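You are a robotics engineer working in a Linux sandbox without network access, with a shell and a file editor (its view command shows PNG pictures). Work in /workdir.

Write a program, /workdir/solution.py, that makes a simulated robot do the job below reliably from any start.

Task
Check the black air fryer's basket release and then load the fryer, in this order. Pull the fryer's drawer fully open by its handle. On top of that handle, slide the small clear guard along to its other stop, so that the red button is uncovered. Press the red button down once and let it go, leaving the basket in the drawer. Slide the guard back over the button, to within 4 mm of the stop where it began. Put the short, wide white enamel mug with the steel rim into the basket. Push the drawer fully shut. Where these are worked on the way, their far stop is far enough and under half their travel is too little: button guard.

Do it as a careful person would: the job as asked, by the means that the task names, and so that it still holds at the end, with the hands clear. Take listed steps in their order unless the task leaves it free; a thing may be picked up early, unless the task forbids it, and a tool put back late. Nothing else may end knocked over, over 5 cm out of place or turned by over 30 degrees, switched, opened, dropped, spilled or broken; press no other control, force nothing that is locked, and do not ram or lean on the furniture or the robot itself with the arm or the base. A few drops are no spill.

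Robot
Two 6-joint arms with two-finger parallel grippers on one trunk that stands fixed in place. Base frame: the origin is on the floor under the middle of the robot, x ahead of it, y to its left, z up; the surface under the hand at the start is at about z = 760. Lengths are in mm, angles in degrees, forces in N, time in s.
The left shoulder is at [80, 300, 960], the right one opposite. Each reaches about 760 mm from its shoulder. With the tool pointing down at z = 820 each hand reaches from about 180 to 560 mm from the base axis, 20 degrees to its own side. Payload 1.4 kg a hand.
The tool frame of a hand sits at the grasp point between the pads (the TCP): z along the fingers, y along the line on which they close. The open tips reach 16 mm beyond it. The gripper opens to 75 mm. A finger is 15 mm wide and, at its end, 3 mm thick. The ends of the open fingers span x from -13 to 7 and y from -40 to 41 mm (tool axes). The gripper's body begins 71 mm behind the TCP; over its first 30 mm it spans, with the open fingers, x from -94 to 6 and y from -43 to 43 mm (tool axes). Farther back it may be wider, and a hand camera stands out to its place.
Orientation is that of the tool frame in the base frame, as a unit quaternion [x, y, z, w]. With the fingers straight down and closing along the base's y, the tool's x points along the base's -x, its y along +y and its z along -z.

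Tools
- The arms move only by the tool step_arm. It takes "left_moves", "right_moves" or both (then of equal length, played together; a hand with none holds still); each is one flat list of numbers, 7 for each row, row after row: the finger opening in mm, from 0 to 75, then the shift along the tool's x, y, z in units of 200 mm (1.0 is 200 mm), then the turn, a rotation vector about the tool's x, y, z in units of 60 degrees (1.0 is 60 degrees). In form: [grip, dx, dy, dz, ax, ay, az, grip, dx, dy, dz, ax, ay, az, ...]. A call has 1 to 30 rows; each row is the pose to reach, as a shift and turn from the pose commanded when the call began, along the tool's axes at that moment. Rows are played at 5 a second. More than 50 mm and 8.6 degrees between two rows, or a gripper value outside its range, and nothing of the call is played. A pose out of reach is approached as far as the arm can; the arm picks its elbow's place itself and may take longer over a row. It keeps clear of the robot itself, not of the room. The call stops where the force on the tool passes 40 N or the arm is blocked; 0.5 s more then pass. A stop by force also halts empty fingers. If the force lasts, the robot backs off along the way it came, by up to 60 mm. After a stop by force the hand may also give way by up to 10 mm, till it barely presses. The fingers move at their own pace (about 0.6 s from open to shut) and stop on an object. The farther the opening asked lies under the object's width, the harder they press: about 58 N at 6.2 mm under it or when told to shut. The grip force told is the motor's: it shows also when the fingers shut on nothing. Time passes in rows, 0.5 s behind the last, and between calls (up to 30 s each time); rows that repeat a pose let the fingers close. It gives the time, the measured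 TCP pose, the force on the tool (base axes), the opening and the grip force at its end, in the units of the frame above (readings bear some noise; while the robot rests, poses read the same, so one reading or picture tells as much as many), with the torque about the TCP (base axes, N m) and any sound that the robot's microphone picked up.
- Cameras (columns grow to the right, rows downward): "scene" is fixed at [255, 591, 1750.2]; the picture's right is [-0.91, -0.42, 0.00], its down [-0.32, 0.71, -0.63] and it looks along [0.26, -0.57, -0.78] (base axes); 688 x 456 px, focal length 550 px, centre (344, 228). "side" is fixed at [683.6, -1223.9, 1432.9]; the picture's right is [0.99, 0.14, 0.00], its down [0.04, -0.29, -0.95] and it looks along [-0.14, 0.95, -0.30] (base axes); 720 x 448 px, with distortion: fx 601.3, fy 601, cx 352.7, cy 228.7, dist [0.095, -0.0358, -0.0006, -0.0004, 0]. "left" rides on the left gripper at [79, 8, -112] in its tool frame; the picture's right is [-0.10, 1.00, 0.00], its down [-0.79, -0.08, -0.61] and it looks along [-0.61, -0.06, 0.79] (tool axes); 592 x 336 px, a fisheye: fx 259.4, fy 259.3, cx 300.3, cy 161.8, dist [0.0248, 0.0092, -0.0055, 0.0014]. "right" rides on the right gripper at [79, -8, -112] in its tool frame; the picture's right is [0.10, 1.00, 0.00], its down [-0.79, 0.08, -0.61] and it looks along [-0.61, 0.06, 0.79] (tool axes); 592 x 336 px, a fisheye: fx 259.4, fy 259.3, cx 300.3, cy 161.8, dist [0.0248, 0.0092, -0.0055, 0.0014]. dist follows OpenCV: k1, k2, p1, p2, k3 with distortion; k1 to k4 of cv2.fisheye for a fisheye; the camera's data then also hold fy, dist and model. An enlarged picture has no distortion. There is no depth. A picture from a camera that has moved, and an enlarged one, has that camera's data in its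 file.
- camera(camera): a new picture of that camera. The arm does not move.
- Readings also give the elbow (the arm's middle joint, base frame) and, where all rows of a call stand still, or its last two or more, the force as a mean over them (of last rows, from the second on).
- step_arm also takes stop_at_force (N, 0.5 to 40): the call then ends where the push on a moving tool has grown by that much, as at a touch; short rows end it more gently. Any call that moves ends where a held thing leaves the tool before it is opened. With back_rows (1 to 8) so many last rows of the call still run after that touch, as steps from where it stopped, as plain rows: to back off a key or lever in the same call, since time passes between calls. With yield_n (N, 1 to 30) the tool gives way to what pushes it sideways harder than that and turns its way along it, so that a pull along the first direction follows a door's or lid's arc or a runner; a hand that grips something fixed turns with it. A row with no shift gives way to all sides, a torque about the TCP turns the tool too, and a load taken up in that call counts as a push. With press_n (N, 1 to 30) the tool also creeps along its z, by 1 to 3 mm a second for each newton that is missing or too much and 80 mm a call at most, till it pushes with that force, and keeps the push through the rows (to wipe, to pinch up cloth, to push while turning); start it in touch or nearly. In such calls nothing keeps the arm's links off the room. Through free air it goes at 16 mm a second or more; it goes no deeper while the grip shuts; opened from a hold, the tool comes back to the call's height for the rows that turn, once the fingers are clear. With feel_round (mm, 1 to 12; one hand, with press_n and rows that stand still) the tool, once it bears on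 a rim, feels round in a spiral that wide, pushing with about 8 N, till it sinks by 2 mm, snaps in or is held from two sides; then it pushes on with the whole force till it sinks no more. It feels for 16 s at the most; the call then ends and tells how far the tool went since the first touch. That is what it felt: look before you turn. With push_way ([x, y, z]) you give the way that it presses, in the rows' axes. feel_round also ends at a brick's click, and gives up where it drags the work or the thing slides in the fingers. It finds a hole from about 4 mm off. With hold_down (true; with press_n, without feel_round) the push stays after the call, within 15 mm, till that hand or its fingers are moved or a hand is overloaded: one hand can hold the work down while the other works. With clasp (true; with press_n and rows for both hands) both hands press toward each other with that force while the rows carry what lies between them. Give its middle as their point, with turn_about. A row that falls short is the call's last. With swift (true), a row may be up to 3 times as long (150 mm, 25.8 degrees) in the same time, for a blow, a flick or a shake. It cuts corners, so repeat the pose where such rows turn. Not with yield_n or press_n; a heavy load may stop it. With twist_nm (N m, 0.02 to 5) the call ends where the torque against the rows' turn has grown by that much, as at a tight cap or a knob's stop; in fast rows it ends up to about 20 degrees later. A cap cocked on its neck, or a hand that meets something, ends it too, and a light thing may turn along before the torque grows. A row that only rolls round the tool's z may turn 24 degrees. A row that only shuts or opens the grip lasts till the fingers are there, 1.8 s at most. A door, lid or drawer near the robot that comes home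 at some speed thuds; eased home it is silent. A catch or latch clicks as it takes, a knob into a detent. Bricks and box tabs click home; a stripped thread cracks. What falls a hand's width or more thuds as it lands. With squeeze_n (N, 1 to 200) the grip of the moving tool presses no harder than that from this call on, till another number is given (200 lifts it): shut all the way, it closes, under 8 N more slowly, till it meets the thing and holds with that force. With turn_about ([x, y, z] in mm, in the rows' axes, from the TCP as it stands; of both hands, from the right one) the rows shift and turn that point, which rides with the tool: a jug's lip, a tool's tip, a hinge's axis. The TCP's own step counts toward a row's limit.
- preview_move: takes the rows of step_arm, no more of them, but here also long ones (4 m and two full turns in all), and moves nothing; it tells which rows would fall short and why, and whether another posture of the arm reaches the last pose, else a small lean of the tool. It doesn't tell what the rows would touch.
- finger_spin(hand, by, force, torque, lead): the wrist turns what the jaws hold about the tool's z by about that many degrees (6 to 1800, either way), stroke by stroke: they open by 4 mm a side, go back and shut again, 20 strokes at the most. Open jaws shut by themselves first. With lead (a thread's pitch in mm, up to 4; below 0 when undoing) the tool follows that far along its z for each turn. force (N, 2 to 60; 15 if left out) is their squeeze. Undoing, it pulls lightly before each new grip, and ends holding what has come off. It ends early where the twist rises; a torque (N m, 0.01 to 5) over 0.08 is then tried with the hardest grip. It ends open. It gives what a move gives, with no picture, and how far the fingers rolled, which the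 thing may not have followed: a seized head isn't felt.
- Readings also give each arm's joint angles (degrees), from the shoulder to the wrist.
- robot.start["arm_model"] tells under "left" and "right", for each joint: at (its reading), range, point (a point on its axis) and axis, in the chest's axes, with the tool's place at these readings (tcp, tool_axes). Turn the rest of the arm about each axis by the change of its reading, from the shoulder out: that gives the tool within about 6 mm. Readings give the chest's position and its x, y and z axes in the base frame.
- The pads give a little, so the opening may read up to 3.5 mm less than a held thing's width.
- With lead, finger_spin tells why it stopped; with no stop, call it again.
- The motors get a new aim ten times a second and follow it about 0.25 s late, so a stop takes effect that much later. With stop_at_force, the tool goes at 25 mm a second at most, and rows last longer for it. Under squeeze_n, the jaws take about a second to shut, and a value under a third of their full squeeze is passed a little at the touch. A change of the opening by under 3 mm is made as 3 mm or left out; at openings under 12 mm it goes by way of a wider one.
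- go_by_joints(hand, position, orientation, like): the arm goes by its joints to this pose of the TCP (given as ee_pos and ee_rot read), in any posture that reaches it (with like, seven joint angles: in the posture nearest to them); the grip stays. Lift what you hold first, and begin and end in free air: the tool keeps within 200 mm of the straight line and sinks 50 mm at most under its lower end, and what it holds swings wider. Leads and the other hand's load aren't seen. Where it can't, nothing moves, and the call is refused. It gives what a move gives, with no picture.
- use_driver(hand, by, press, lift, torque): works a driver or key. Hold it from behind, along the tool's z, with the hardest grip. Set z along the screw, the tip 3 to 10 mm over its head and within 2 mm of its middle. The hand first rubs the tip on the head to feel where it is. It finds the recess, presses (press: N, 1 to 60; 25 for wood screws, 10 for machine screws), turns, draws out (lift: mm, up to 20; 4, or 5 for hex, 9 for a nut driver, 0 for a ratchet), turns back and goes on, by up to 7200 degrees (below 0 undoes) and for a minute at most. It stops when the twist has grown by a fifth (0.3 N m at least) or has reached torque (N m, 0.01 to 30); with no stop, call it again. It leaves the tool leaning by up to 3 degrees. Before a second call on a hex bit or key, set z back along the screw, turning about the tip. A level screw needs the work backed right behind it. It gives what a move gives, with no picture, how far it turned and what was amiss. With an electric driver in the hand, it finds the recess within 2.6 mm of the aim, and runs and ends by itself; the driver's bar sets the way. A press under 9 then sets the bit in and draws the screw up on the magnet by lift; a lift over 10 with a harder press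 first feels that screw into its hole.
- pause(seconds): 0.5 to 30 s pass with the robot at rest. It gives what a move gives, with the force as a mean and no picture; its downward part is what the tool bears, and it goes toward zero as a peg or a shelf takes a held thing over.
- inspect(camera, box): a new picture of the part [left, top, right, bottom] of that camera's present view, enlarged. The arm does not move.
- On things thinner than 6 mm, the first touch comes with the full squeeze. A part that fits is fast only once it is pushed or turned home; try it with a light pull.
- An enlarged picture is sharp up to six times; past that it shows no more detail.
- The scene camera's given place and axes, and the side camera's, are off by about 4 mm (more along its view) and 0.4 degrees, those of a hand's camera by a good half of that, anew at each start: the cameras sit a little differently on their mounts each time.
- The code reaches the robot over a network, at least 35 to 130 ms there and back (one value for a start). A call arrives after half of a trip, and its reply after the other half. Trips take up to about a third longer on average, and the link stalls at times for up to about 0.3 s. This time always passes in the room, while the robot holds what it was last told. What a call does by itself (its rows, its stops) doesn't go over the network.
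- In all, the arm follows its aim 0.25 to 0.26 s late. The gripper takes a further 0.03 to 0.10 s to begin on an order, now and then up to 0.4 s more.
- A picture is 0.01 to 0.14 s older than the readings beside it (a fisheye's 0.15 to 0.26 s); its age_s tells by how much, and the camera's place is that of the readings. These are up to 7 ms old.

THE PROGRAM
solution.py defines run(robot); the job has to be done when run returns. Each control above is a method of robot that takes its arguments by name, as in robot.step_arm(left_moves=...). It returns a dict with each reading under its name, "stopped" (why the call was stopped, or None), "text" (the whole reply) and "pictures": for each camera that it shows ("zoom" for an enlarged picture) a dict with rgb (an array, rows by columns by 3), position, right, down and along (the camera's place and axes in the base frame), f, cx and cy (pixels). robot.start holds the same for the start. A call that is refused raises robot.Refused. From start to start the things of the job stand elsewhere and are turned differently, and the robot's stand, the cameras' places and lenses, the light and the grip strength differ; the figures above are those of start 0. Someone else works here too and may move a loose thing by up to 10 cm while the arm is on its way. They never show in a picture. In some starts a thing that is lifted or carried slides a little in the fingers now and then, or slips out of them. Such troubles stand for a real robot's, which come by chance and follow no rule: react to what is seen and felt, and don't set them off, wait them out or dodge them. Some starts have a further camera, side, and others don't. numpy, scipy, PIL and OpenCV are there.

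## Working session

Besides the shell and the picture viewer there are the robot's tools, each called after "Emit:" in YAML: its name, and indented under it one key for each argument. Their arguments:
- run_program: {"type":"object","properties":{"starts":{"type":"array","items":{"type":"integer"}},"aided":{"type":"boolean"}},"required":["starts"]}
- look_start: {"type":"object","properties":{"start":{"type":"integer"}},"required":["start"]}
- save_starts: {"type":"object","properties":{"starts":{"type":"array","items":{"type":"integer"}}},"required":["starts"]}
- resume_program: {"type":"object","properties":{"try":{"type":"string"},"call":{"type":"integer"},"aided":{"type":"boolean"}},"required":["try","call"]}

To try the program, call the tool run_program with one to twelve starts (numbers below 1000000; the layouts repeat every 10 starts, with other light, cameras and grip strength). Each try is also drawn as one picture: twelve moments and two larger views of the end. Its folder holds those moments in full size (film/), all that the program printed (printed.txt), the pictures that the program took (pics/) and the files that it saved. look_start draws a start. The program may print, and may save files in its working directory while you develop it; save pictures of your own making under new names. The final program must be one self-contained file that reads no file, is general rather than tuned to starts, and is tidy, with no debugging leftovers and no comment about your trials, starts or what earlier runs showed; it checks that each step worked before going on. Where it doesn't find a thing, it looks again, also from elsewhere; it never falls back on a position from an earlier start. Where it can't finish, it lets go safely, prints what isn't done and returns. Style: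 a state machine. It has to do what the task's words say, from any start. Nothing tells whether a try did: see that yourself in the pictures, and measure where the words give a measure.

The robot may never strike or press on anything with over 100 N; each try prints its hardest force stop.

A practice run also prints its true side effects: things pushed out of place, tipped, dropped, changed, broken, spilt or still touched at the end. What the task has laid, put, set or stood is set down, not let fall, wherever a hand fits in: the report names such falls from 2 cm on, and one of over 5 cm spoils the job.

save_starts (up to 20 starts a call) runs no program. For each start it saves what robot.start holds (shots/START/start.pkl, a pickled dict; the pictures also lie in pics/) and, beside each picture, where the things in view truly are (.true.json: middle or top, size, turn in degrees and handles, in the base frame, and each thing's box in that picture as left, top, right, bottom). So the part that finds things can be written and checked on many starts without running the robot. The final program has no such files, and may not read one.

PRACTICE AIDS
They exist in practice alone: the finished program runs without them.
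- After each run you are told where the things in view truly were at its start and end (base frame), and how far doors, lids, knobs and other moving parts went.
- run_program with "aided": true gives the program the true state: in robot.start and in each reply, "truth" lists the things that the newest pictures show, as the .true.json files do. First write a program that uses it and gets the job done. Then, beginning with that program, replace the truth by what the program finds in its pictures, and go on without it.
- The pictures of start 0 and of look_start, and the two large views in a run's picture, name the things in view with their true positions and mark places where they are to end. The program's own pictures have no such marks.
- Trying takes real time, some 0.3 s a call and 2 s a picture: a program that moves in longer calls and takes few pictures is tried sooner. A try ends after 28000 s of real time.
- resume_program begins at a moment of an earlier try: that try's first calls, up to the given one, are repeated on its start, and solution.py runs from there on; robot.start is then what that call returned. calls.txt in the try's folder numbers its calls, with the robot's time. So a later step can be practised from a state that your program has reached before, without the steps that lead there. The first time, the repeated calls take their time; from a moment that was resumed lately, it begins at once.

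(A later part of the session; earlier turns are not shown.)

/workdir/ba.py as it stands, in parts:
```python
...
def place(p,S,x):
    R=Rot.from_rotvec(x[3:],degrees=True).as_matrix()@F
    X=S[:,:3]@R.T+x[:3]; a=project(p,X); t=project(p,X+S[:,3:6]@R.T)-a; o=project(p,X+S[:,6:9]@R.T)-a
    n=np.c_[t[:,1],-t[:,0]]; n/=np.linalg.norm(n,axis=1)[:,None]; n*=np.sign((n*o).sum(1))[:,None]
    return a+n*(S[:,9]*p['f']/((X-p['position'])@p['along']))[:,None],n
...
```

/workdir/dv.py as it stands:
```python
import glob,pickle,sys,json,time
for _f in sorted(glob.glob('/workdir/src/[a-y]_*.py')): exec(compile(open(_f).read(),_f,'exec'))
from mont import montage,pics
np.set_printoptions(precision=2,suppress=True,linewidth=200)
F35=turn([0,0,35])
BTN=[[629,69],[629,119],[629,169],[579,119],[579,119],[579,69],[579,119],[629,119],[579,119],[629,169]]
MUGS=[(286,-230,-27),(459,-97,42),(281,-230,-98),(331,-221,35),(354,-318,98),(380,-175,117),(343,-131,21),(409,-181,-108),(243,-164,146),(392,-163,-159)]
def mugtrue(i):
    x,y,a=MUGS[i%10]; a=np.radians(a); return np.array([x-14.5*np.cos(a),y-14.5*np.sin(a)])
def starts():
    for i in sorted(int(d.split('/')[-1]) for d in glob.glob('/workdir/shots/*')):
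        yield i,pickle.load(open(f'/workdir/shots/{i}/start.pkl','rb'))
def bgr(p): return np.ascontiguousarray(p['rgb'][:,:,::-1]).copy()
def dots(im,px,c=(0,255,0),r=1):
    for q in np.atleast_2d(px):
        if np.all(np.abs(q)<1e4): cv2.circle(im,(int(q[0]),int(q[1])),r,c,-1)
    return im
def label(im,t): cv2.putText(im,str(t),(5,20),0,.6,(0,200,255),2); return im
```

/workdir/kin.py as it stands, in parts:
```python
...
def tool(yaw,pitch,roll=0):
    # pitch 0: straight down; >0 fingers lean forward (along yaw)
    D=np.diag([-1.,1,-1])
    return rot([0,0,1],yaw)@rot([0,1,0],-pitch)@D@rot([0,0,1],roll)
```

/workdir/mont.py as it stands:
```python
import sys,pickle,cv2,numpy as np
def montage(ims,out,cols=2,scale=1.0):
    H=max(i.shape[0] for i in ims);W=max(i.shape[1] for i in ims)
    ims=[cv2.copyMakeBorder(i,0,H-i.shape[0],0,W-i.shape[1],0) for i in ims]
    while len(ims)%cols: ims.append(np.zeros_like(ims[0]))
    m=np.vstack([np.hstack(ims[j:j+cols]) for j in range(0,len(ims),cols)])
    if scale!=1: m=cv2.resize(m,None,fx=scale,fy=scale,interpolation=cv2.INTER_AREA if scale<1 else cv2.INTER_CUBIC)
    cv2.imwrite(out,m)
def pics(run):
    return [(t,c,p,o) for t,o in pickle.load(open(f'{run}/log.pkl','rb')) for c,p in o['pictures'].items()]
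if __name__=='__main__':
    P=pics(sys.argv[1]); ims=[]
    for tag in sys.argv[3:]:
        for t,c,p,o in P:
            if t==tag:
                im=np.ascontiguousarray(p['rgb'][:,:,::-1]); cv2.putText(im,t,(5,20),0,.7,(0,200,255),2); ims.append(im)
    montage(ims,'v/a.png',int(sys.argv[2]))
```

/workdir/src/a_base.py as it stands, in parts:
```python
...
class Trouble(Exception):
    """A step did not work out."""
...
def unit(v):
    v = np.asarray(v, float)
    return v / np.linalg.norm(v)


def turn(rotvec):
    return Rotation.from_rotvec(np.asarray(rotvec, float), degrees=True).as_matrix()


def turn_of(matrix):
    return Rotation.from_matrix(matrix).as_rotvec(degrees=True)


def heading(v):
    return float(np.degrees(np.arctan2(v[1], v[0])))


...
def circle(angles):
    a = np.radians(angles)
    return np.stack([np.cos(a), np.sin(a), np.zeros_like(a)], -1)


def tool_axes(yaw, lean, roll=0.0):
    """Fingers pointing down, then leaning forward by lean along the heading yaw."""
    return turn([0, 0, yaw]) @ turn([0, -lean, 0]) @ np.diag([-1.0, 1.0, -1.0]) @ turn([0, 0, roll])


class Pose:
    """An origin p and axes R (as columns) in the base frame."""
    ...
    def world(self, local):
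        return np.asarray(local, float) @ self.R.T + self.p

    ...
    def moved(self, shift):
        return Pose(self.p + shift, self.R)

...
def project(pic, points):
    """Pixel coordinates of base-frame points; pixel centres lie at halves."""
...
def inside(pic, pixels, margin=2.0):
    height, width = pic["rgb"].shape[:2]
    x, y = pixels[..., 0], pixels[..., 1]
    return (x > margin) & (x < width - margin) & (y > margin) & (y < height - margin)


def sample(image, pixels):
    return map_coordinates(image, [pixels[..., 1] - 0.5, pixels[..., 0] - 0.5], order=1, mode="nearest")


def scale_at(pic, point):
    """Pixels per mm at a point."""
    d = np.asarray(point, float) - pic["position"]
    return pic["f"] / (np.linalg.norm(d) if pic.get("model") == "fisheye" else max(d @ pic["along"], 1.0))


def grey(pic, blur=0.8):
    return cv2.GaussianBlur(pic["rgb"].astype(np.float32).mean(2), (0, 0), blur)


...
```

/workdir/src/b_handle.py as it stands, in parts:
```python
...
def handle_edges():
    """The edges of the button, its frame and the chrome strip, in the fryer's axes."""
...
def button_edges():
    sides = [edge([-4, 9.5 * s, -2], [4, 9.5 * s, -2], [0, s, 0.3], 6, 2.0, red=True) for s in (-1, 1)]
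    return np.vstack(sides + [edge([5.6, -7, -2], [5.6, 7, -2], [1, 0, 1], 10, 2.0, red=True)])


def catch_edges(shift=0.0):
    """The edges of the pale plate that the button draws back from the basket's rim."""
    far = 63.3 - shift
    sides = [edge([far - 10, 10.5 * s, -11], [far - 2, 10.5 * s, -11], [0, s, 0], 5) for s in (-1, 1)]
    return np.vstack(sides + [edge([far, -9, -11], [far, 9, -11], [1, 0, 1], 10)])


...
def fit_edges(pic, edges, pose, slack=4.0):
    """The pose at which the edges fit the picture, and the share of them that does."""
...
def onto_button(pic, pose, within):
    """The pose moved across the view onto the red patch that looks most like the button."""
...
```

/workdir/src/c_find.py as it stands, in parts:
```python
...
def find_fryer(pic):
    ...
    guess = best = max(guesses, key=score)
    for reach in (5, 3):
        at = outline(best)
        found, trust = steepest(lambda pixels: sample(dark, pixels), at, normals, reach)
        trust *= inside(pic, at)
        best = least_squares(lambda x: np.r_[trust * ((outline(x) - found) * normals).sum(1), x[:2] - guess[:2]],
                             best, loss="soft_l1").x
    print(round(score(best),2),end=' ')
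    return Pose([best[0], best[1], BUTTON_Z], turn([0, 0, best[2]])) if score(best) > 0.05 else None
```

```bash
cd /workdir && sed -i '/print(round(score(best),2),end/d; s/if score(best) > 0.05 else None/if score(best) > 0.22 else None/' src/c_find.py && cat > src/d_mug.py <<'E'

# ---------------------------------------------------------------- finding the mug

def thin_darkness(pic, scale):
    """How much darker each pixel is than both its sides, for lines as thin as the steel rim."""
    light = np.log(grey(pic, max(0.5, 0.5 * scale)) + 10)
    size = 2 * int(max(2, 3.5 * scale)) + 1
    return cv2.morphologyEx(light, cv2.MORPH_BLACKHAT, cv2.getStructuringElement(cv2.MORPH_ELLIPSE, (size, size)))


def plan_view(pic, image, xs, ys, z):
    """An image of the camera's, laid onto a level plane; rows go with x and columns with y."""
    places = np.stack(np.broadcast_arrays(xs[:, None], ys[None], float(z)), -1)
    pixels = project(pic, places)
    return (sample(image, pixels) * inside(pic, pixels)).astype(np.float32)


def find_rims(pic, middle, half):
    """Places of dark, mug-sized rings on a pale ground within a square, with scores, the best first."""
    cell, margin = 1.5, 60
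    xs, ys = (np.arange(m - half - margin, m + half + margin, cell) for m in middle[:2])
    lines = plan_view(pic, thin_darkness(pic, scale_at(pic, [*middle[:2], RIM_Z])), xs, ys, RIM_Z)
    light = plan_view(pic, grey(pic), xs, ys, RIM_Z)
    pale = cv2.blur((light > 0.4 * np.percentile(light, 80)).astype(np.float32), (3, 3))
    lines = np.tanh(lines / 0.15)
    rim = cv2.dilate(lines, np.ones((3, 3)))
    edge = int(margin / cell)

    def ring(image, radius):
        offsets = np.round(circle(np.arange(0, 360, 7.5))[:, :2] * radius / cell).astype(int) + edge
        return np.array([image[i:i + len(xs) - 2 * edge, j:j + len(ys) - 2 * edge] for i, j in offsets])

    beside = np.maximum(ring(lines, MUG_RADIUS - 10), ring(lines, MUG_RADIUS + 10))
    clean = np.minimum(ring(pale, MUG_RADIUS - 10), ring(pale, MUG_RADIUS + 10))
    scores = cv2.GaussianBlur(((ring(rim, MUG_RADIUS) - beside) * clean).mean(0), (0, 0), 0.8)
    found = []
    for _ in range(3):
        i, j = np.unravel_index(scores.argmax(), scores.shape)
        found.append((float(scores[i, j]), np.array([xs[i + edge], ys[j + edge], RIM_Z])))
        scores[max(0, i - 30):i + 30, max(0, j - 30):j + 30] = -1
    return found
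E
cat > t_mug.py <<'E'
from dv import *
for i,s in starts():
    print(i,end=' ')
    for c in ('scene','side','right'):
        t0=time.time(); R=find_rims(s['pictures'][c],np.array([400,-150.]),380)
        d=[np.linalg.norm(r[1][:2]-mugtrue(i)) for r in R]
        good=max([r[0] for r,e in zip(R,d) if e<45],default=0); bad=max([r for r,e in zip(R,d) if e>=45],key=lambda r:r[0])
        print(f'{good:.2f} {min(d):3.0f} bad {bad[0]:.2f} {bad[1][0]:.0f},{bad[1][1]:.0f}',end=' | ')
    print()
print(time.time()-t0)
E
time python3 t_mug.py
```

```text
0 0.45  13 bad 0.32 274,-172 | 0.65   3 bad 0.26 317,-334 | 0.00 191 bad 0.14 779,-5 | 
1 0.43   4 bad 0.21 562,-92 | 0.59   8 bad 0.35 533,-142 | 0.29  32 bad 0.19 420,-152 | 
2 0.37  18 bad 0.25 564,6 | 0.49  10 bad 0.23 280,-324 | 0.21   7 bad 0.16 700,-10 | 
3 0.57   3 bad 0.29 584,-528 | 0.71   1 bad 0.40 332,-329 | 0.48  15 bad 0.21 460,-520 | 
4 0.46   3 bad 0.22 606,-107 | 0.61  11 bad 0.31 362,-422 | 0.58   5 bad 0.21 488,-504 | 
5 0.45   5 bad 0.23 593,-530 | 0.69   2 bad 0.38 476,-270 | 0.33  15 bad 0.17 498,-178 | 
6 0.59   6 bad 0.37 300,-84 | 0.46  10 bad 0.27 431,-170 | 0.47   8 bad 0.23 488,-527 | 
7 0.76  17 bad 0.35 467,-200 | 0.26   9 bad 0.27 641,-198 | 0.70  20 bad 0.24 600,-530 | 
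8 0.41   9 bad 0.33 306,-161 | 0.64   8 bad 0.36 276,-257 | 0.32  20 bad 0.17 478,-530 | 
9 0.49  13 bad 0.33 582,-510 | 0.64   4 bad 0.37 528,-202 | 0.42  17 bad 0.20 510,-78 | 
10 0.13  17 bad 0.18 604,-179 | 0.65   4 bad 0.26 602,-258 | 0.00 395 bad 0.16 533,200 | 
11 0.57   8 bad 0.33 491,-155 | 0.68  14 bad 0.25 497,-238 | 0.30  29 bad 0.19 510,-518 | 
12 0.51  19 bad 0.30 276,-167 | 0.24   4 bad 0.28 362,-347 | 0.24   8 bad 0.19 512,-98 | 
13 0.63   2 bad 0.35 356,-161 | 0.50   9 bad 0.31 440,-258 | 0.49  14 bad 0.22 460,-524 | 
14 0.37   9 bad 0.20 398,-242 | 0.43   2 bad 0.29 449,-344 | 0.49   3 bad 0.23 492,-506 | 
15 0.72  18 bad 0.34 416,-106 | 0.71   2 bad 0.35 485,-242 | 0.34  21 bad 0.18 502,-176 | 
16 0.43  10 bad 0.23 516,-40 | 0.61   5 bad 0.34 420,-185 | 0.59   7 bad 0.24 534,-527 | 
17 0.59   9 bad 0.30 406,-108 | 0.73   2 bad 0.31 488,-216 | 0.84  17 bad 0.21 551,-512 | 
18 0.57   7 bad 0.30 264,-119 | 0.66   4 bad 0.29 302,-248 | 0.37  29 bad 0.18 521,-156 | 
19 0.50   9 bad 0.32 653,-468 | 0.83   0 bad 0.34 503,-250 | 0.55   9 bad 0.20 470,-498 | 
20 0.50  12 bad 0.32 269,-170 | 0.14  10 bad 0.17 611,-191 | 0.00 497 bad 0.13 756,-110 | 
21 0.70   7 bad 0.35 492,-122 | 0.51   9 bad 0.30 491,-266 | 0.32  19 bad 0.20 512,-526 | 
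22 0.45   6 bad 0.31 287,-156 | 0.21  23 bad 0.23 647,-172 | 0.23   5 bad 0.17 510,-96 | 
23 0.53   8 bad 0.30 635,-530 | 0.43   3 bad 0.27 440,-268 | 0.44  12 bad 0.21 460,-526 | 
24 0.58   8 bad 0.29 356,-257 | 0.50   3 bad 0.32 470,-365 | 0.46   2 bad 0.24 526,-521 | 
25 0.52   6 bad 0.38 437,-197 | 0.38   4 bad 0.34 536,-209 | 0.47  11 bad 0.17 750,-108 | 
26 0.50   5 bad 0.28 394,-179 | 0.46   9 bad 0.18 638,-233 | 0.43   7 bad 0.25 503,-508 | 
27 0.55  10 bad 0.22 384,-131 | 0.71   2 bad 0.34 485,-227 | 0.87  20 bad 0.19 662,-473 | 
28 0.59   4 bad 0.21 695,-48 | 0.34  10 bad 0.25 320,-252 | 0.33  25 bad 0.18 518,-156 | 
29 0.63  12 bad 0.31 473,-168 | 0.40   4 bad 0.36 449,-238 | 0.43  12 bad 0.19 512,-80 | 
30 0.00 273 bad 0.22 618,-162 | 0.70   2 bad 0.33 290,-314 | 0.00 461 bad 0.15 662,-472 | 
31 0.68   8 bad 0.34 689,-530 | 0.73   6 bad 0.37 510,-174 | 0.35  19 bad 0.19 515,-516 | 
32 0.49  13 bad 0.22 742,13 | 0.54   8 bad 0.19 647,-128 | 0.20   4 bad 0.18 690,-11 | 
33 0.60  10 bad 0.32 311,-287 | 0.00  87 bad 0.33 383,-288 | 0.42  21 bad 0.19 460,-522 | 
34 0.45  10 bad 0.21 312,-257 | 0.69  10 bad 0.37 362,-418 | 0.51   5 bad 0.21 482,-526 | 
35 0.57   6 bad 0.31 640,-96 | 0.66   2 bad 0.32 479,-314 | 0.56   7 bad 0.21 656,-437 | 
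36 0.58   1 bad 0.42 328,-88 | 0.44   9 bad 0.30 440,-190 | 0.51   4 bad 0.28 544,-530 | 
37 0.61   8 bad 0.27 466,-172 | 0.74   3 bad 0.34 482,-258 | 0.80  23 bad 0.24 600,-530 | 
38 0.57   5 bad 0.27 248,-125 | 0.00 101 bad 0.37 352,-203 | 0.34  23 bad 0.16 479,-527 | 
39 0.41   3 bad 0.25 736,-10 | 0.72   7 bad 0.32 492,-214 | 0.45  14 bad 0.19 378,-194 | 
40 0.42  13 bad 0.16 746,-80 | 0.21   4 bad 0.26 396,-274 | 0.00 469 bad 0.15 774,-14 | 
41 0.68  14 bad 0.33 574,-498 | 0.76   5 bad 0.40 534,-192 | 0.32  25 bad 0.18 515,-522 | 
42 0.41   7 bad 0.32 311,-266 | 0.20   4 bad 0.33 413,-287 | 0.00 282 bad 0.18 536,-521 | 
43 0.38  12 bad 0.21 548,-136 | 0.52  11 bad 0.20 322,-354 | 0.48  18 bad 0.22 462,-524 | 
44 0.00 251 bad 0.34 617,-494 | 0.53   4 bad 0.33 472,-437 | 0.51   4 bad 0.25 480,-524 | 
45 0.32   7 bad 0.32 359,-257 | 0.58   9 bad 0.33 484,-226 | 0.44  12 bad 0.17 688,-53 | 
46 0.74   7 bad 0.23 258,-224 | 0.63   3 bad 0.29 540,-155 | 0.62   6 bad 0.23 503,-506 | 
47 0.39   7 bad 0.32 650,-524 | 0.75   3 bad 0.37 503,-212 | 0.82  23 bad 0.20 550,-521 | 
48 0.69  15 bad 0.41 260,-233 | 0.32  26 bad 0.26 334,-311 | 0.26  20 bad 0.17 470,-530 | 
49 0.55   9 bad 0.25 378,-104 | 0.56   2 bad 0.28 485,-206 | 0.43  17 bad 0.18 756,-503 | 
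50 0.41   5 bad 0.35 296,-172 | 0.16   5 bad 0.35 410,-298 | 0.00 470 bad 0.15 632,-527 | 
51 0.47  10 bad 0.26 410,-59 | 0.73  11 bad 0.40 518,-197 | 0.34  22 bad 0.18 558,-524 | 
52 0.45   3 bad 0.29 632,-68 | 0.00 136 bad 0.19 676,-197 | 0.21   3 bad 0.17 701,-5 | 
53 0.46  18 bad 0.31 312,-178 | 0.42   4 bad 0.31 436,-282 | 0.49  16 bad 0.21 461,-522 | 
54 0.56  13 bad 0.28 526,-94 | 0.41   6 bad 0.29 422,-371 | 0.44   3 bad 0.24 414,-388 | 
55 0.31   6 bad 0.25 366,-264 | 0.68   6 bad 0.35 491,-226 | 0.39  12 bad 0.18 502,-179 | 
56 0.58   3 bad 0.30 377,-155 | 0.49   5 bad 0.35 335,-212 | 0.56   5 bad 0.24 492,-527 | 
57 0.48  10 bad 0.25 402,-113 | 0.73   5 bad 0.30 472,-250 | 0.70  21 bad 0.28 596,-526 | 
58 0.60  13 bad 0.26 527,-38 | 0.59   3 bad 0.27 306,-256 | 0.32  25 bad 0.17 480,-530 | 
59 0.42   6 bad 0.27 456,-196 | 0.58  10 bad 0.33 514,-272 | 0.43  14 bad 0.21 377,-196 | 
60 0.56   1 bad 0.37 248,-280 | 0.00  96 bad 0.32 396,-264 | 0.00 191 bad 0.16 779,2 | 
61 0.50   9 bad 0.22 268,-22 | 0.79   6 bad 0.45 502,-178 | 0.28  11 bad 0.18 514,-521 | 
62 0.51  13 bad 0.30 600,-490 | 0.43  16 bad 0.18 335,-364 | 0.21   4 bad 0.16 692,-6 | 
63 0.50  17 bad 0.33 304,-176 | 0.40   7 bad 0.33 442,-287 | 0.49  16 bad 0.21 497,-522 | 
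64 0.41   4 bad 0.18 674,-65 | 0.57   7 bad 0.30 454,-356 | 0.54   7 bad 0.23 496,-510 | 
65 0.63   4 bad 0.31 371,-142 | 0.65   2 bad 0.36 472,-257 | 0.60   8 bad 0.17 444,-124 | 
66 0.69   5 bad 0.23 580,-59 | 0.49  15 bad 0.28 446,-180 | 0.62   4 bad 0.23 542,-522 | 
67 0.67   5 bad 0.31 654,-530 | 0.75   3 bad 0.32 524,-245 | 0.79  17 bad 0.18 558,-504 | 
68 0.53  15 bad 0.35 268,-110 | 0.48  18 bad 0.26 304,-364 | 0.34  24 bad 0.19 520,-152 | 
69 0.51   6 bad 0.34 602,-458 | 0.50   6 bad 0.29 466,-224 | 0.42  17 bad 0.18 473,-500 | 
70 0.14   8 bad 0.20 604,-174 | 0.57   2 bad 0.21 305,-342 | 0.00 130 bad 0.13 443,-314 | 
71 0.71   7 bad 0.31 611,-509 | 0.66   7 bad 0.30 497,-197 | 0.29  20 bad 0.21 514,-520 | 
72 0.45   7 bad 0.22 224,-258 | 0.56  11 bad 0.21 268,-318 | 0.22   3 bad 0.17 668,-80 | 
73 0.33   4 bad 0.20 581,-66 | 0.25   7 bad 0.38 422,-314 | 0.42  15 bad 0.22 630,-514 | 
74 0.66  17 bad 0.29 342,-419 | 0.56   3 bad 0.35 448,-360 | 0.48   5 bad 0.22 484,-530 | 
75 0.54  10 bad 0.23 762,-221 | 0.75   5 bad 0.33 484,-318 | 0.55  11 bad 0.17 448,-125 | 
76 0.56   8 bad 0.31 642,-506 | 0.46   5 bad 0.36 412,-184 | 0.62   4 bad 0.21 318,-184 | 
77 0.66   4 bad 0.41 419,-120 | 0.78  14 bad 0.36 510,-234 | 0.87  20 bad 0.20 384,-222 | 
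78 0.52  13 bad 0.34 246,-118 | 0.62   8 bad 0.32 262,-287 | 0.31  23 bad 0.17 480,-530 | 
79 0.53  15 bad 0.33 386,-95 | 0.83   9 bad 0.38 490,-227 | 0.47  12 bad 0.20 754,-502 | 
0.13775134086608887
real	0m30.412s
user	0m21.043s
sys	0m8.523s
```

```bash
cd /workdir && cat > src/e_arm.py <<'E'

# ---------------------------------------------------------------- the arms

JOINTS = [0, 1, 3, 4, 5, 6]
FINGERTIP = np.array([5.0, 0.0, 16.0])


def blend(a, b, share):
    return Pose(a.p + share * (b.p - a.p), a.R @ turn(share * turn_of(a.R.T @ b.R)))


def apart(a, b):
    """Distance and angle between two poses."""
    return np.linalg.norm(b.p - a.p), np.linalg.norm(turn_of(a.R.T @ b.R))


class Linkage:
    """The kinematics of one arm."""

    def __init__(self, start, hand):
        model = start["arm_model"][hand]
        chest = Pose(start["chest position"], np.transpose(start["chest axes"]))
        self.home = np.array(model["at"])[JOINTS]
        self.points = chest.world(np.array(model["point"])[JOINTS])
        self.axes = np.array([unit(chest.R @ model["axis"][j]) for j in JOINTS])
        self.tool = Pose(chest.world(model["tcp"]), turn(turn_of(chest.R @ np.transpose(model["tool_axes"]))))
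        self.low, self.high = (np.array(model["range"])[JOINTS] + [4, -4]).T
        self.low[2] = 27.0  # the controller does not stretch the elbow any farther
        self.base = self.points[0] * [1, 1, 0]

    def chain(self, angles):
        """The tool's pose, and a point and the axis of each joint."""
        body, points, axes = Pose(np.zeros(3), np.eye(3)), [], []
        turns = turn(self.axes * (angles - self.home)[:, None])
        for point, axis, spin in zip(self.points, self.axes, turns):
            points.append(body.world(point))
            axes.append(body.R @ axis)
            body = Pose(body.world(point - spin @ point), body.R @ spin)
        return Pose(body.world(self.tool.p), body.R @ self.tool.R), np.array(points), np.array(axes)

    def angles(self, pose):
        """The joint angles for a pose, or None where it is out of reach."""
        angles = self.home.copy()
        angles[0] += heading(pose.p - 200 * pose.R[:, 2] - self.base) * np.sign(self.axes[0, 2])
        for _ in range(20):
            now, points, axes = self.chain(angles)
            miss = np.r_[pose.p - now.p, 3 * turn_of(pose.R @ now.R.T)]
            if np.linalg.norm(miss) < 0.3:
                return angles
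            rates = np.c_[np.radians(np.cross(axes, now.p - points)), 3 * axes].T
            step = np.linalg.solve(rates.T @ rates + 0.02 * np.eye(6), rates.T @ miss)
            angles = np.clip(angles + step / max(1.0, np.abs(step).max() / 25), self.low, self.high)
        return None

    def reaches(self, pose):
        return self.angles(pose) is not None

    def sweep(self, start, goal):
        """Poses from start to goal along which all joints turn evenly."""
        a, b = self.angles(start), self.angles(goal)
        if b is None:
            raise Trouble("a pose is out of reach")
        count = int(np.abs(b - (self.home if a is None else a)).max() / 4) + 2
        shares = (1 - np.cos(np.linspace(0, np.pi, count + 1)[1:])) / 2
        if a is None:
            return [blend(start, goal, share) for share in shares]
        return [self.chain(a + share * (b - a))[0] for share in shares]


class Arm:
    """One arm with its camera.

    The readings come from the motors and are some millimetres and degrees off.
    anchor() takes that error from the sight of a known thing; from then on all
    poses and pictures are corrected by it.
    """

    def __init__(self, robot, hand):
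        self.robot, self.hand = robot, hand
        self.linkage = Linkage(robot.start, hand)
        self.take(robot.start)
        self.command, self.grip = self.reading, 75.0
        self.shift, self.tilt = np.zeros(3), np.eye(3)
        lens = robot.start["pictures"][hand]
        self.lens = dict(lens, position=self.reading.local(lens["position"]),
                         **{axis: lens[axis] @ self.reading.R for axis in ("right", "down", "along")})
        self.lens_error = np.zeros(3)

    def take(self, reply):
        self.reading = Pose(reply[self.hand + "_ee_pos"], Rotation.from_quat(reply[self.hand + "_ee_rot"]).as_matrix())
        self.force = np.array(reply[self.hand + "_ft_force"], float)
        self.width = float(reply[self.hand + "_width"])

    @property
    def pose(self):
        return Pose(self.reading.p - self.shift, self.tilt.T @ self.reading.R)

    def as_read(self, pose):
        return Pose(pose.p + self.shift, self.tilt @ pose.R)

    def reaches(self, pose):
        return self.linkage.reaches(self.as_read(pose))

    def anchor(self, seen, known):
        """Correct the readings so that a thing seen at one pose comes to lie at its known one."""
        now = self.pose
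        self.shift = self.reading.p - known.world(seen.local(now.p))
        self.tilt = self.reading.R @ (known.R @ seen.R.T @ now.R).T

    def unanchor(self):
        self.shift, self.tilt = np.zeros(3), np.eye(3)

    def play(self, commands, **options):
        """Command these poses, a row each. Returns why the arm stopped short, or None."""
        for first in range(0, len(commands), 30):
            part, start = commands[first:first + 30], self.command
            rows = [np.r_[self.grip, start.local(pose.p) / 200, turn_of(start.R.T @ pose.R) / 60] for pose in part]
            reply = self.robot.step_arm(**{self.hand + "_moves": np.ravel(rows).tolist()}, **options)
            self.take(reply)
            self.command = self.reading if reply["stopped"] else part[-1]
            if reply["stopped"]:
                return reply["stopped"]
        return None

    def follow(self, commands, step=40.0):
        """Go through the commanded poses in straight lines, at most step mm to a row."""
        rows, last = [], self.command
        for pose in commands:
            distance, angle = apart(last, pose)
            count = int(max(distance / step, angle / min(8.0, 1 + step / 3))) + 1
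            rows += [blend(last, pose, (i + 1) / count) for i in range(count)]
            last = pose
        stop = self.play(rows)
        if stop:
            raise Trouble(f"the {self.hand} arm was stopped: {stop}")

    def move(self, *poses, step=30.0):
        if not all(self.reaches(pose) for pose in poses):
            raise Trouble(f"the {self.hand} arm cannot reach")
        self.follow([self.as_read(pose) for pose in poses], step)

    def travel(self, pose):
        self.follow(self.linkage.sweep(self.command, self.as_read(pose)))

    def push(self, shift, step=10.0):
        """Shift the command, whatever the hand is lagging."""
        self.follow([self.command.moved(shift)], step)

    def settle(self, place, within=1.5, tries=10):
        """Work the TCP onto a place against the joints' friction."""
        gain = 0.7
        for _ in range(tries):
            miss = place - self.pose.p
            if np.linalg.norm(miss) < within or np.linalg.norm(self.command.p - self.reading.p + miss) > 28:
                break
            before = self.reading.p
            self.push(gain * miss)
            stuck = (self.reading.p - before) @ unit(miss) < 0.25 * np.linalg.norm(miss)
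            gain = min(1.3, 1.4 * gain) if stuck else 0.6

    def go(self, pose, within=1.5, step=20.0):
        self.move(pose, step=step)
        self.settle(pose.p, within)

    def lead(self, way):
        """How far the command is ahead of the hand along a way."""
        return (self.command.p - self.reading.p) @ way

    def fingers(self, opening, squeeze=None):
        self.grip = float(opening)
        self.play([self.command] * (7 if squeeze else 4), **({"squeeze_n": squeeze} if squeeze else {}))

    def corrected(self, pic):
        now, back = self.pose, self.tilt.T
        return dict(pic, position=now.world(self.reading.local(pic["position"]) + self.lens_error),
                    **{axis: back @ pic[axis] for axis in ("right", "down", "along")})

    def picture(self):
        return self.corrected(self.robot.camera(camera=self.hand)["pictures"][self.hand])

    def close_up(self, place, radius):
        """An enlarged picture of what lies within a radius of a place."""
        local = self.pose.local(place)
        height, width = self.lens["rgb"].shape[:2]
        half = np.clip(radius * scale_at(self.lens, local), 30, height / 2 - 1)
        middle = np.clip(project(self.lens, local), half, [width - half, height - half])
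        box = np.r_[middle - half, middle + half].astype(int).tolist()
        return self.corrected(self.robot.inspect(camera=self.hand, box=box)["pictures"]["zoom"])

    def calibrate(self):
        """Take the camera's true seat on the hand from where the open fingertips show."""
        tips = self.pose.world([[5.6, s * (self.width / 2 + 1.2), 16] for s in (-1, 1)])
        pic = self.close_up(self.pose.world(FINGERTIP), 55)
        seen = [find_fingertip(pic, tip) for tip in tips]
        if all(tip is not None for tip in seen):
            error = least_squares(lambda x: (project(pic, tips - x) - seen).ravel(), np.zeros(3)).x
            if np.linalg.norm(error) < 9:
                self.lens_error += error @ self.pose.R
E
cat >> src/b_handle.py <<'E'


def find_fingertip(pic, tip):
    """The pixel at the end of a dark finger near its expected place, or None."""
    scale = scale_at(pic, tip)
    half = int(9 * scale)
    left, top = np.maximum(project(pic, tip).astype(int) - half, 0)
    patch = grey(pic)[top:top + 2 * half, left:left + 2 * half]
    dark, pale = np.percentile(patch, [2, 70])
    _, parts, stats, _ = cv2.connectedComponentsWithStats((patch < (dark + pale) / 2).astype(np.uint8))
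    if pale < 1.8 * dark or len(stats) < 2:
        return None
    rows, columns = np.nonzero(parts == 1 + stats[1:, cv2.CC_STAT_AREA].argmax())
    end = rows < rows.min() + 1.5 * scale
    if rows.min() < 2 or np.ptp(columns[end]) > 6 * scale:
        return None
    return np.array([left + columns[end].mean() + 0.5, top + rows.min()])
E
cat > t_arm.py <<'E'
from dv import *
class R: pass
r=R(); r.start=pickle.load(open('shots/0/start.pkl','rb'))
A=Arm(r,'right'); L=Arm(r,'left')
t0=time.time()
for lay_ in (0,1,2,3,5):
    B=Pose(np.r_[BTN[lay_],955],F35); O=B.moved(-235*F35[:,0])
    print(lay_)
    for name,arm,P in (('look',A,Pose(B.world([-80,0,35]),F35@tool_axes(0,32))),('look2',A,Pose(B.world([-110,0,20]),F35@tool_axes(0,40))),('grasp',A,Pose(B.world([-40,0,-58]),F35@tool_axes(0,60))),('open',A,Pose(O.world([-90,0,-58]),F35@tool_axes(0,60))),
       ('guard',A,Pose(O.world([0,0,15]),F35@tool_axes(0,30))),('lgrip',L,Pose(O.world([-44,5,-75]),F35@tool_axes(-85,78,0))),('lpre',L,Pose(O.world([-44,65,-65]),F35@tool_axes(-85,78,0))),('llook',L,Pose(O.world([-20,60,40]),F35@tool_axes(-85,35,0)))):
        print('   ',name,arm.linkage.angles(P))
print(time.time()-t0)
for rr in ('006_start2','006_start5'):
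    Lg=dict(pickle.load(open(f'runs/{rr}/log.pkl','rb'))[:7]); 
    for h,t in (('right','tipsz'),('left','ltipsz')):
        r.start=Lg['start']; r.inspect=lambda **k:Lg[t]; a=Arm(r,h); a.calibrate(); print(a.lens_error, a.lens['position']+a.lens_error)
E
python3 t_arm.py
```

```text
0
    look None
    look2 [32.22 42.22 54.33 43.47 88.21 -2.13]
    grasp [32.34 47.4  75.7  -3.09 87.69 -1.34]
    open [ 29.06  -9.23 153.92 -24.56  84.86  -2.98]
    guard [31.55 19.83 85.82 44.39 88.27 -3.  ]
    lgrip [ 48.39  30.62 131.3  -59.91  88.43  -0.33]
    lpre [ 47.08  20.56 146.   -64.54  87.14  -0.61]
    llook [44.48 19.64 82.22 43.27 86.84 -4.52]
1
    look None
    look2 [36.86 54.3  32.62 53.05 91.19  1.42]
    grasp [36.78 54.59 62.42  2.98 91.54  0.89]
    open [ 38.73  -2.5  148.18 -25.63  93.23   1.87]
    guard [37.28 26.47 76.45 47.09 91.13  1.97]
    lgrip [ 42.52  26.09 140.36 -64.34  82.69  -1.56]
    lpre [ 39.72  15.81 154.16 -67.77  79.95  -2.16]
    llook [38.94 12.18 91.74 41.58 83.69 -9.09]
2
    look None
    look2 None
    grasp [40.77 65.56 41.38 13.19 94.99  2.89]
    open [ 46.36   4.71 140.64 -24.85  99.82   5.73]
    guard [42.25 34.88 63.53 51.79 93.61  6.28]
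    lgrip [ 35.29  22.13 148.   -67.73  75.62  -3.12]
    lpre [ 30.39  11.54 160.78 -69.6   70.84  -4.23]
    llook [ 32.39   5.96  98.86  41.47  80.01 -14.57]
3
    look None
    look2 [40.4  38.91 59.87 41.33 93.47  4.14]
    grasp [40.18 44.97 80.07 -4.95 94.48  2.59]
    open [ 46.79 -11.56 155.55 -23.45 100.19   5.95]
    guard [41.75 17.53 88.87 43.77 93.37  5.85]
    lgrip [ 49.22  21.84 148.86 -68.69  89.24  -0.16]
    lpre [ 47.72  10.77 162.55 -71.31  87.77  -0.47]
    llook [ 44.37   3.91 101.28  39.94  86.77  -4.62]
5
    look None
    look2 [35.59 30.47 73.38 36.14 90.38  0.45]
    grasp [35.56 38.55 91.42 -9.98 90.48  0.28]
    open [ 36.41 -21.4  161.83 -20.42  91.21   0.7 ]
    guard [35.75 10.58 97.61 41.81 90.37  0.64]
    lgrip [ 54.92  26.68 139.21 -63.84  94.82   1.03]
    lpre [ 54.9   16.26 153.5  -67.71  94.8    1.02]
    llook [49.92 11.91 92.16 40.93 89.96 -0.06]
0.04455852508544922
[ 0.29 -0.33  3.6 ] [  78.73   -8.38 -108.37]
[-1.98  1.03  3.91] [  76.6     8.5  -107.89]
[0. 0. 0.] [  80.16   -8.65 -112.2 ]
[-2.5   1.44  1.47] [  77.76    8.23 -109.87]
```

```bash
cd /workdir && cat > t_guard.py <<'E'
from dv import *
ims=[]
for r,b,tags in(('006_start2',[629,169,955],'shut0z open0z'),('006_start5',[579,69,955],'shut0z open0z shut1z'),('005_start3',[579,119,955],'sbackz')):
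    for t,c,p,o in pics('runs/'+r):
        if t not in tags.split(): continue
        B=Pose(np.array(b)-235*F35[:,0],F35); E=np.vstack([handle_edges(),button_edges(),catch_edges()])
        P,sh=fit_edges(p,E,onto_button(p,B,60)); g=22*(t=='open0z')
        im=(255*(bgr(p)/255.)**.6).astype(np.uint8)
        c=project(p,P.world([-8,0,-3])); k=1.5
        im=cv2.warpAffine(im,np.array([[k,0,280-k*(c[0]-.5)],[0,k,200-k*(c[1]-.5)]]),(560,400),flags=cv2.INTER_CUBIC)
        pts=[[u-g,v,w] for u in(-14,11) for v in(-17,17) for w in(-5.5,3.5)]+[[11-g,v,3.5] for v in (-8,0,8)]+[[-14-g,v,2] for v in (-8,0,8)]
        dots(im,(project(p,P.world(pts))-c)*k+[280,200],r=2); ims.append(label(im,t))
montage(ims,'v/a.png',2)
E
python3 t_guard.py
```

```text
(no output)
```

View /workdir/v/a.png

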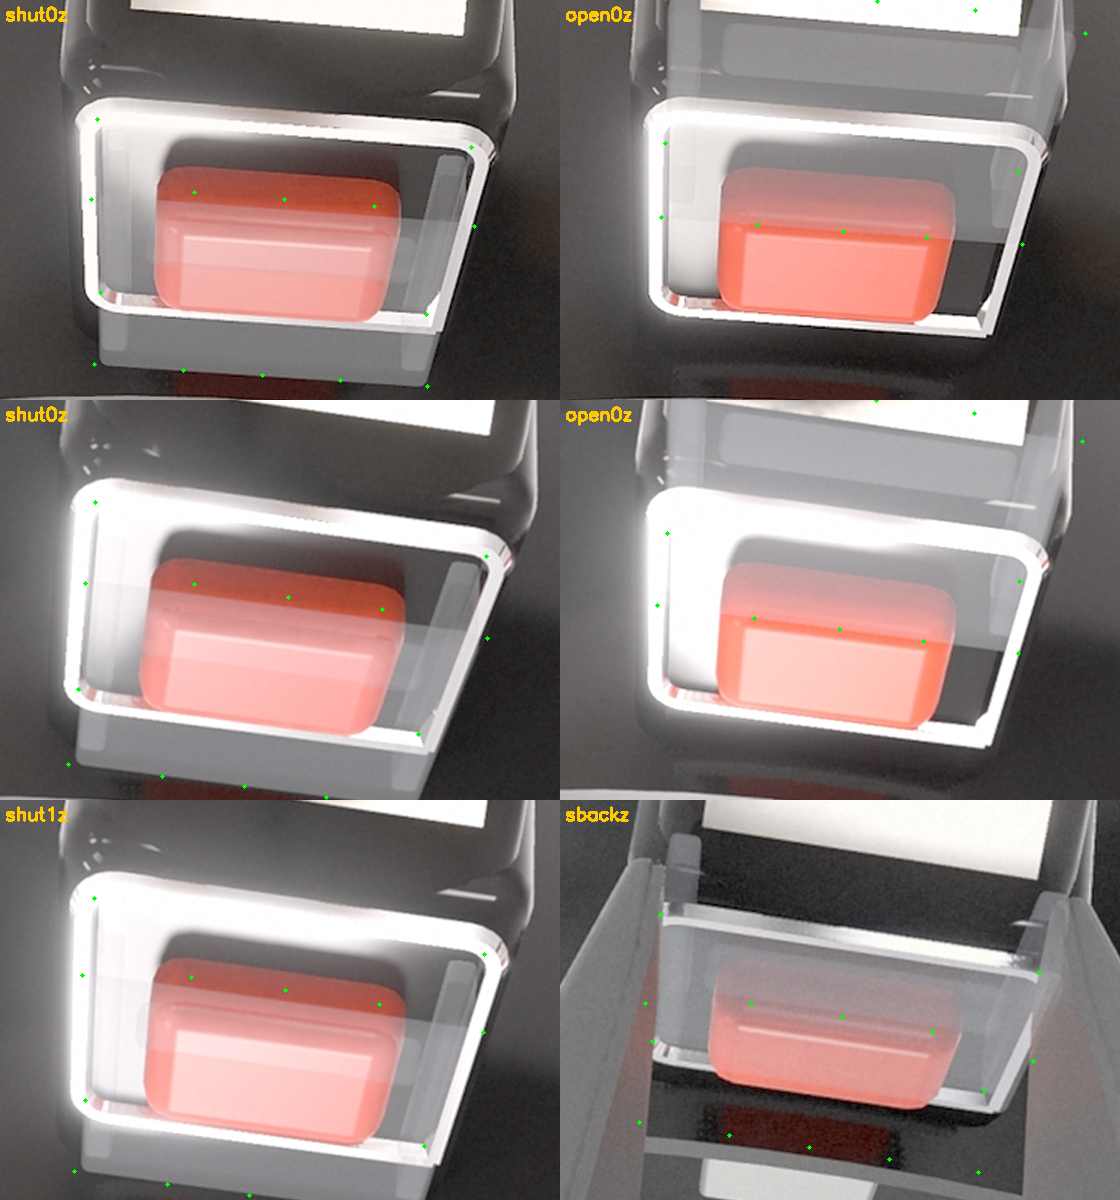

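```bash
cd /workdir && cat > t_guard.py <<'E'
from dv import *
for r,b,tags in(('004_start3',[579,119,955],'g1z g2z'),('006_start2',[629,169,955],'shut0z open0z prez liftz shut1z'),('006_start5',[579,69,955],'shut0z open0z liftz shut1z')):
    for t,c,p,o in pics('runs/'+r):
        if t not in tags.split(): continue
        B=Pose(np.array(b)-235*F35[:,0],F35); E=np.vstack([handle_edges(),button_edges(),catch_edges()])
        P,sh=fit_edges(p,E,onto_button(p,B,60))
        G=np.arange(-3,26.01,.25); vs=np.linspace(-9,9,19)
        pts=np.stack(np.broadcast_arrays(11-G[:,None],vs[None],3.5),-1)
        im=np.log(cv2.GaussianBlur(p['rgb'][...,1:].astype(np.float32).mean(2),(0,0),1)+10)
        v=sample(im,project(p,P.world(pts))); d=np.median(v[4:]-v[:-4],1); g=G[2:-2]
        pk=[(float(g[i]),round(float(d[i]),2)) for i in range(1,len(d)-1) if abs(d[i])>.06 and abs(d[i])>=abs(d[i-1]) and abs(d[i])>abs(d[i+1])]
        tr={x['name']:x for x in o['truth']}.get('button guard',{}).get('now')
        e=P.local(p['position']); print(r,t,tr,round(np.degrees(np.arctan2(e[2],-e[0]))),pk)
E
python3 t_guard.py
```

```text
004_start3 g1z 0.0 28 [(-0.5, 0.99), (11.5, 0.29), (22.0, 0.09), (23.5, -0.28)]
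004_start3 g2z 0.0 49 [(-1.75, -0.12), (0.5, 0.94), (1.75, 0.07), (4.5, 0.45), (5.75, 0.44), (7.5, -0.76), (9.75, 0.3), (18.5, 0.12), (19.75, -0.37), (21.5, 0.08), (22.5, -0.2), (24.0, -0.13), (25.25, -0.65)]
006_start2 shut0z 0.0 38 [(0.0, 1.42), (9.0, 0.87), (10.0, -0.57), (11.0, 0.12), (17.0, 0.09), (20.25, 0.12), (21.25, -0.4), (22.5, -0.18), (23.5, 0.1), (24.5, -0.23)]
006_start2 open0z 22.0 40 [(-1.0, 0.33), (1.5, -0.34), (4.25, 0.13), (6.5, 0.19), (8.0, 2.04), (9.5, -0.97), (10.5, 0.27), (21.0, -0.65), (22.25, 0.35), (24.0, -0.12)]
006_start2 prez 22.0 35 [(2.0, 0.4), (4.25, -0.44), (6.75, 0.14), (7.5, 0.12), (8.5, 0.16), (9.75, 1.85), (10.75, -0.38), (20.75, 0.07), (21.75, -0.19), (24.0, 0.18), (25.0, -0.14)]
006_start2 liftz 22.0 41 [(-1.0, 0.35), (1.25, -0.36), (3.75, 0.11), (4.5, 0.09), (6.25, 0.16), (8.0, 2.12), (9.25, -1.01), (10.5, 0.28), (21.0, -0.62), (22.25, 0.39), (23.75, -0.11)]
006_start2 shut1z 0.0 45 [(-0.75, -0.11), (0.5, 1.01), (2.25, 0.08), (7.0, 0.97), (8.25, -0.89), (10.0, 0.27), (18.0, 0.11), (20.5, -0.38), (22.25, 0.16), (23.25, -0.38), (25.25, -0.62)]
006_start5 shut0z 0.0 39 [(0.0, 1.18), (8.5, 0.85), (9.75, -0.59), (11.0, 0.12), (17.25, 0.09), (20.0, 0.09), (21.25, -0.41)]
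006_start5 open0z 22.0 41 [(-1.25, 0.29), (1.25, -0.29), (3.75, 0.14), (7.75, 1.33), (9.25, -0.67), (10.5, 0.28), (21.0, -0.67), (22.25, 0.38)]
006_start5 liftz 22.0 43 [(-2.0, 0.27), (0.5, -0.2), (3.25, 0.14), (7.25, 1.37), (8.75, -0.95), (10.25, 0.32), (20.75, -0.63), (22.25, 0.41)]
006_start5 shut1z 0.0 43 [(-1.75, 0.28), (0.25, 0.88), (2.25, 0.07), (7.5, 0.8), (8.75, -0.64), (10.25, 0.24), (17.75, 0.11), (20.5, -0.44), (23.25, -0.19), (25.25, -0.65)]
```

```bash
cd /workdir && python3 mont.py runs/006_start2 3 press1 press3 press4 && python3 -c "
import cv2;im=cv2.imread('v/a.png');cv2.imwrite('v/a.png',cv2.resize(im,None,fx=.7,fy=.7,interpolation=cv2.INTER_AREA))"
```

```text
(no output)
```

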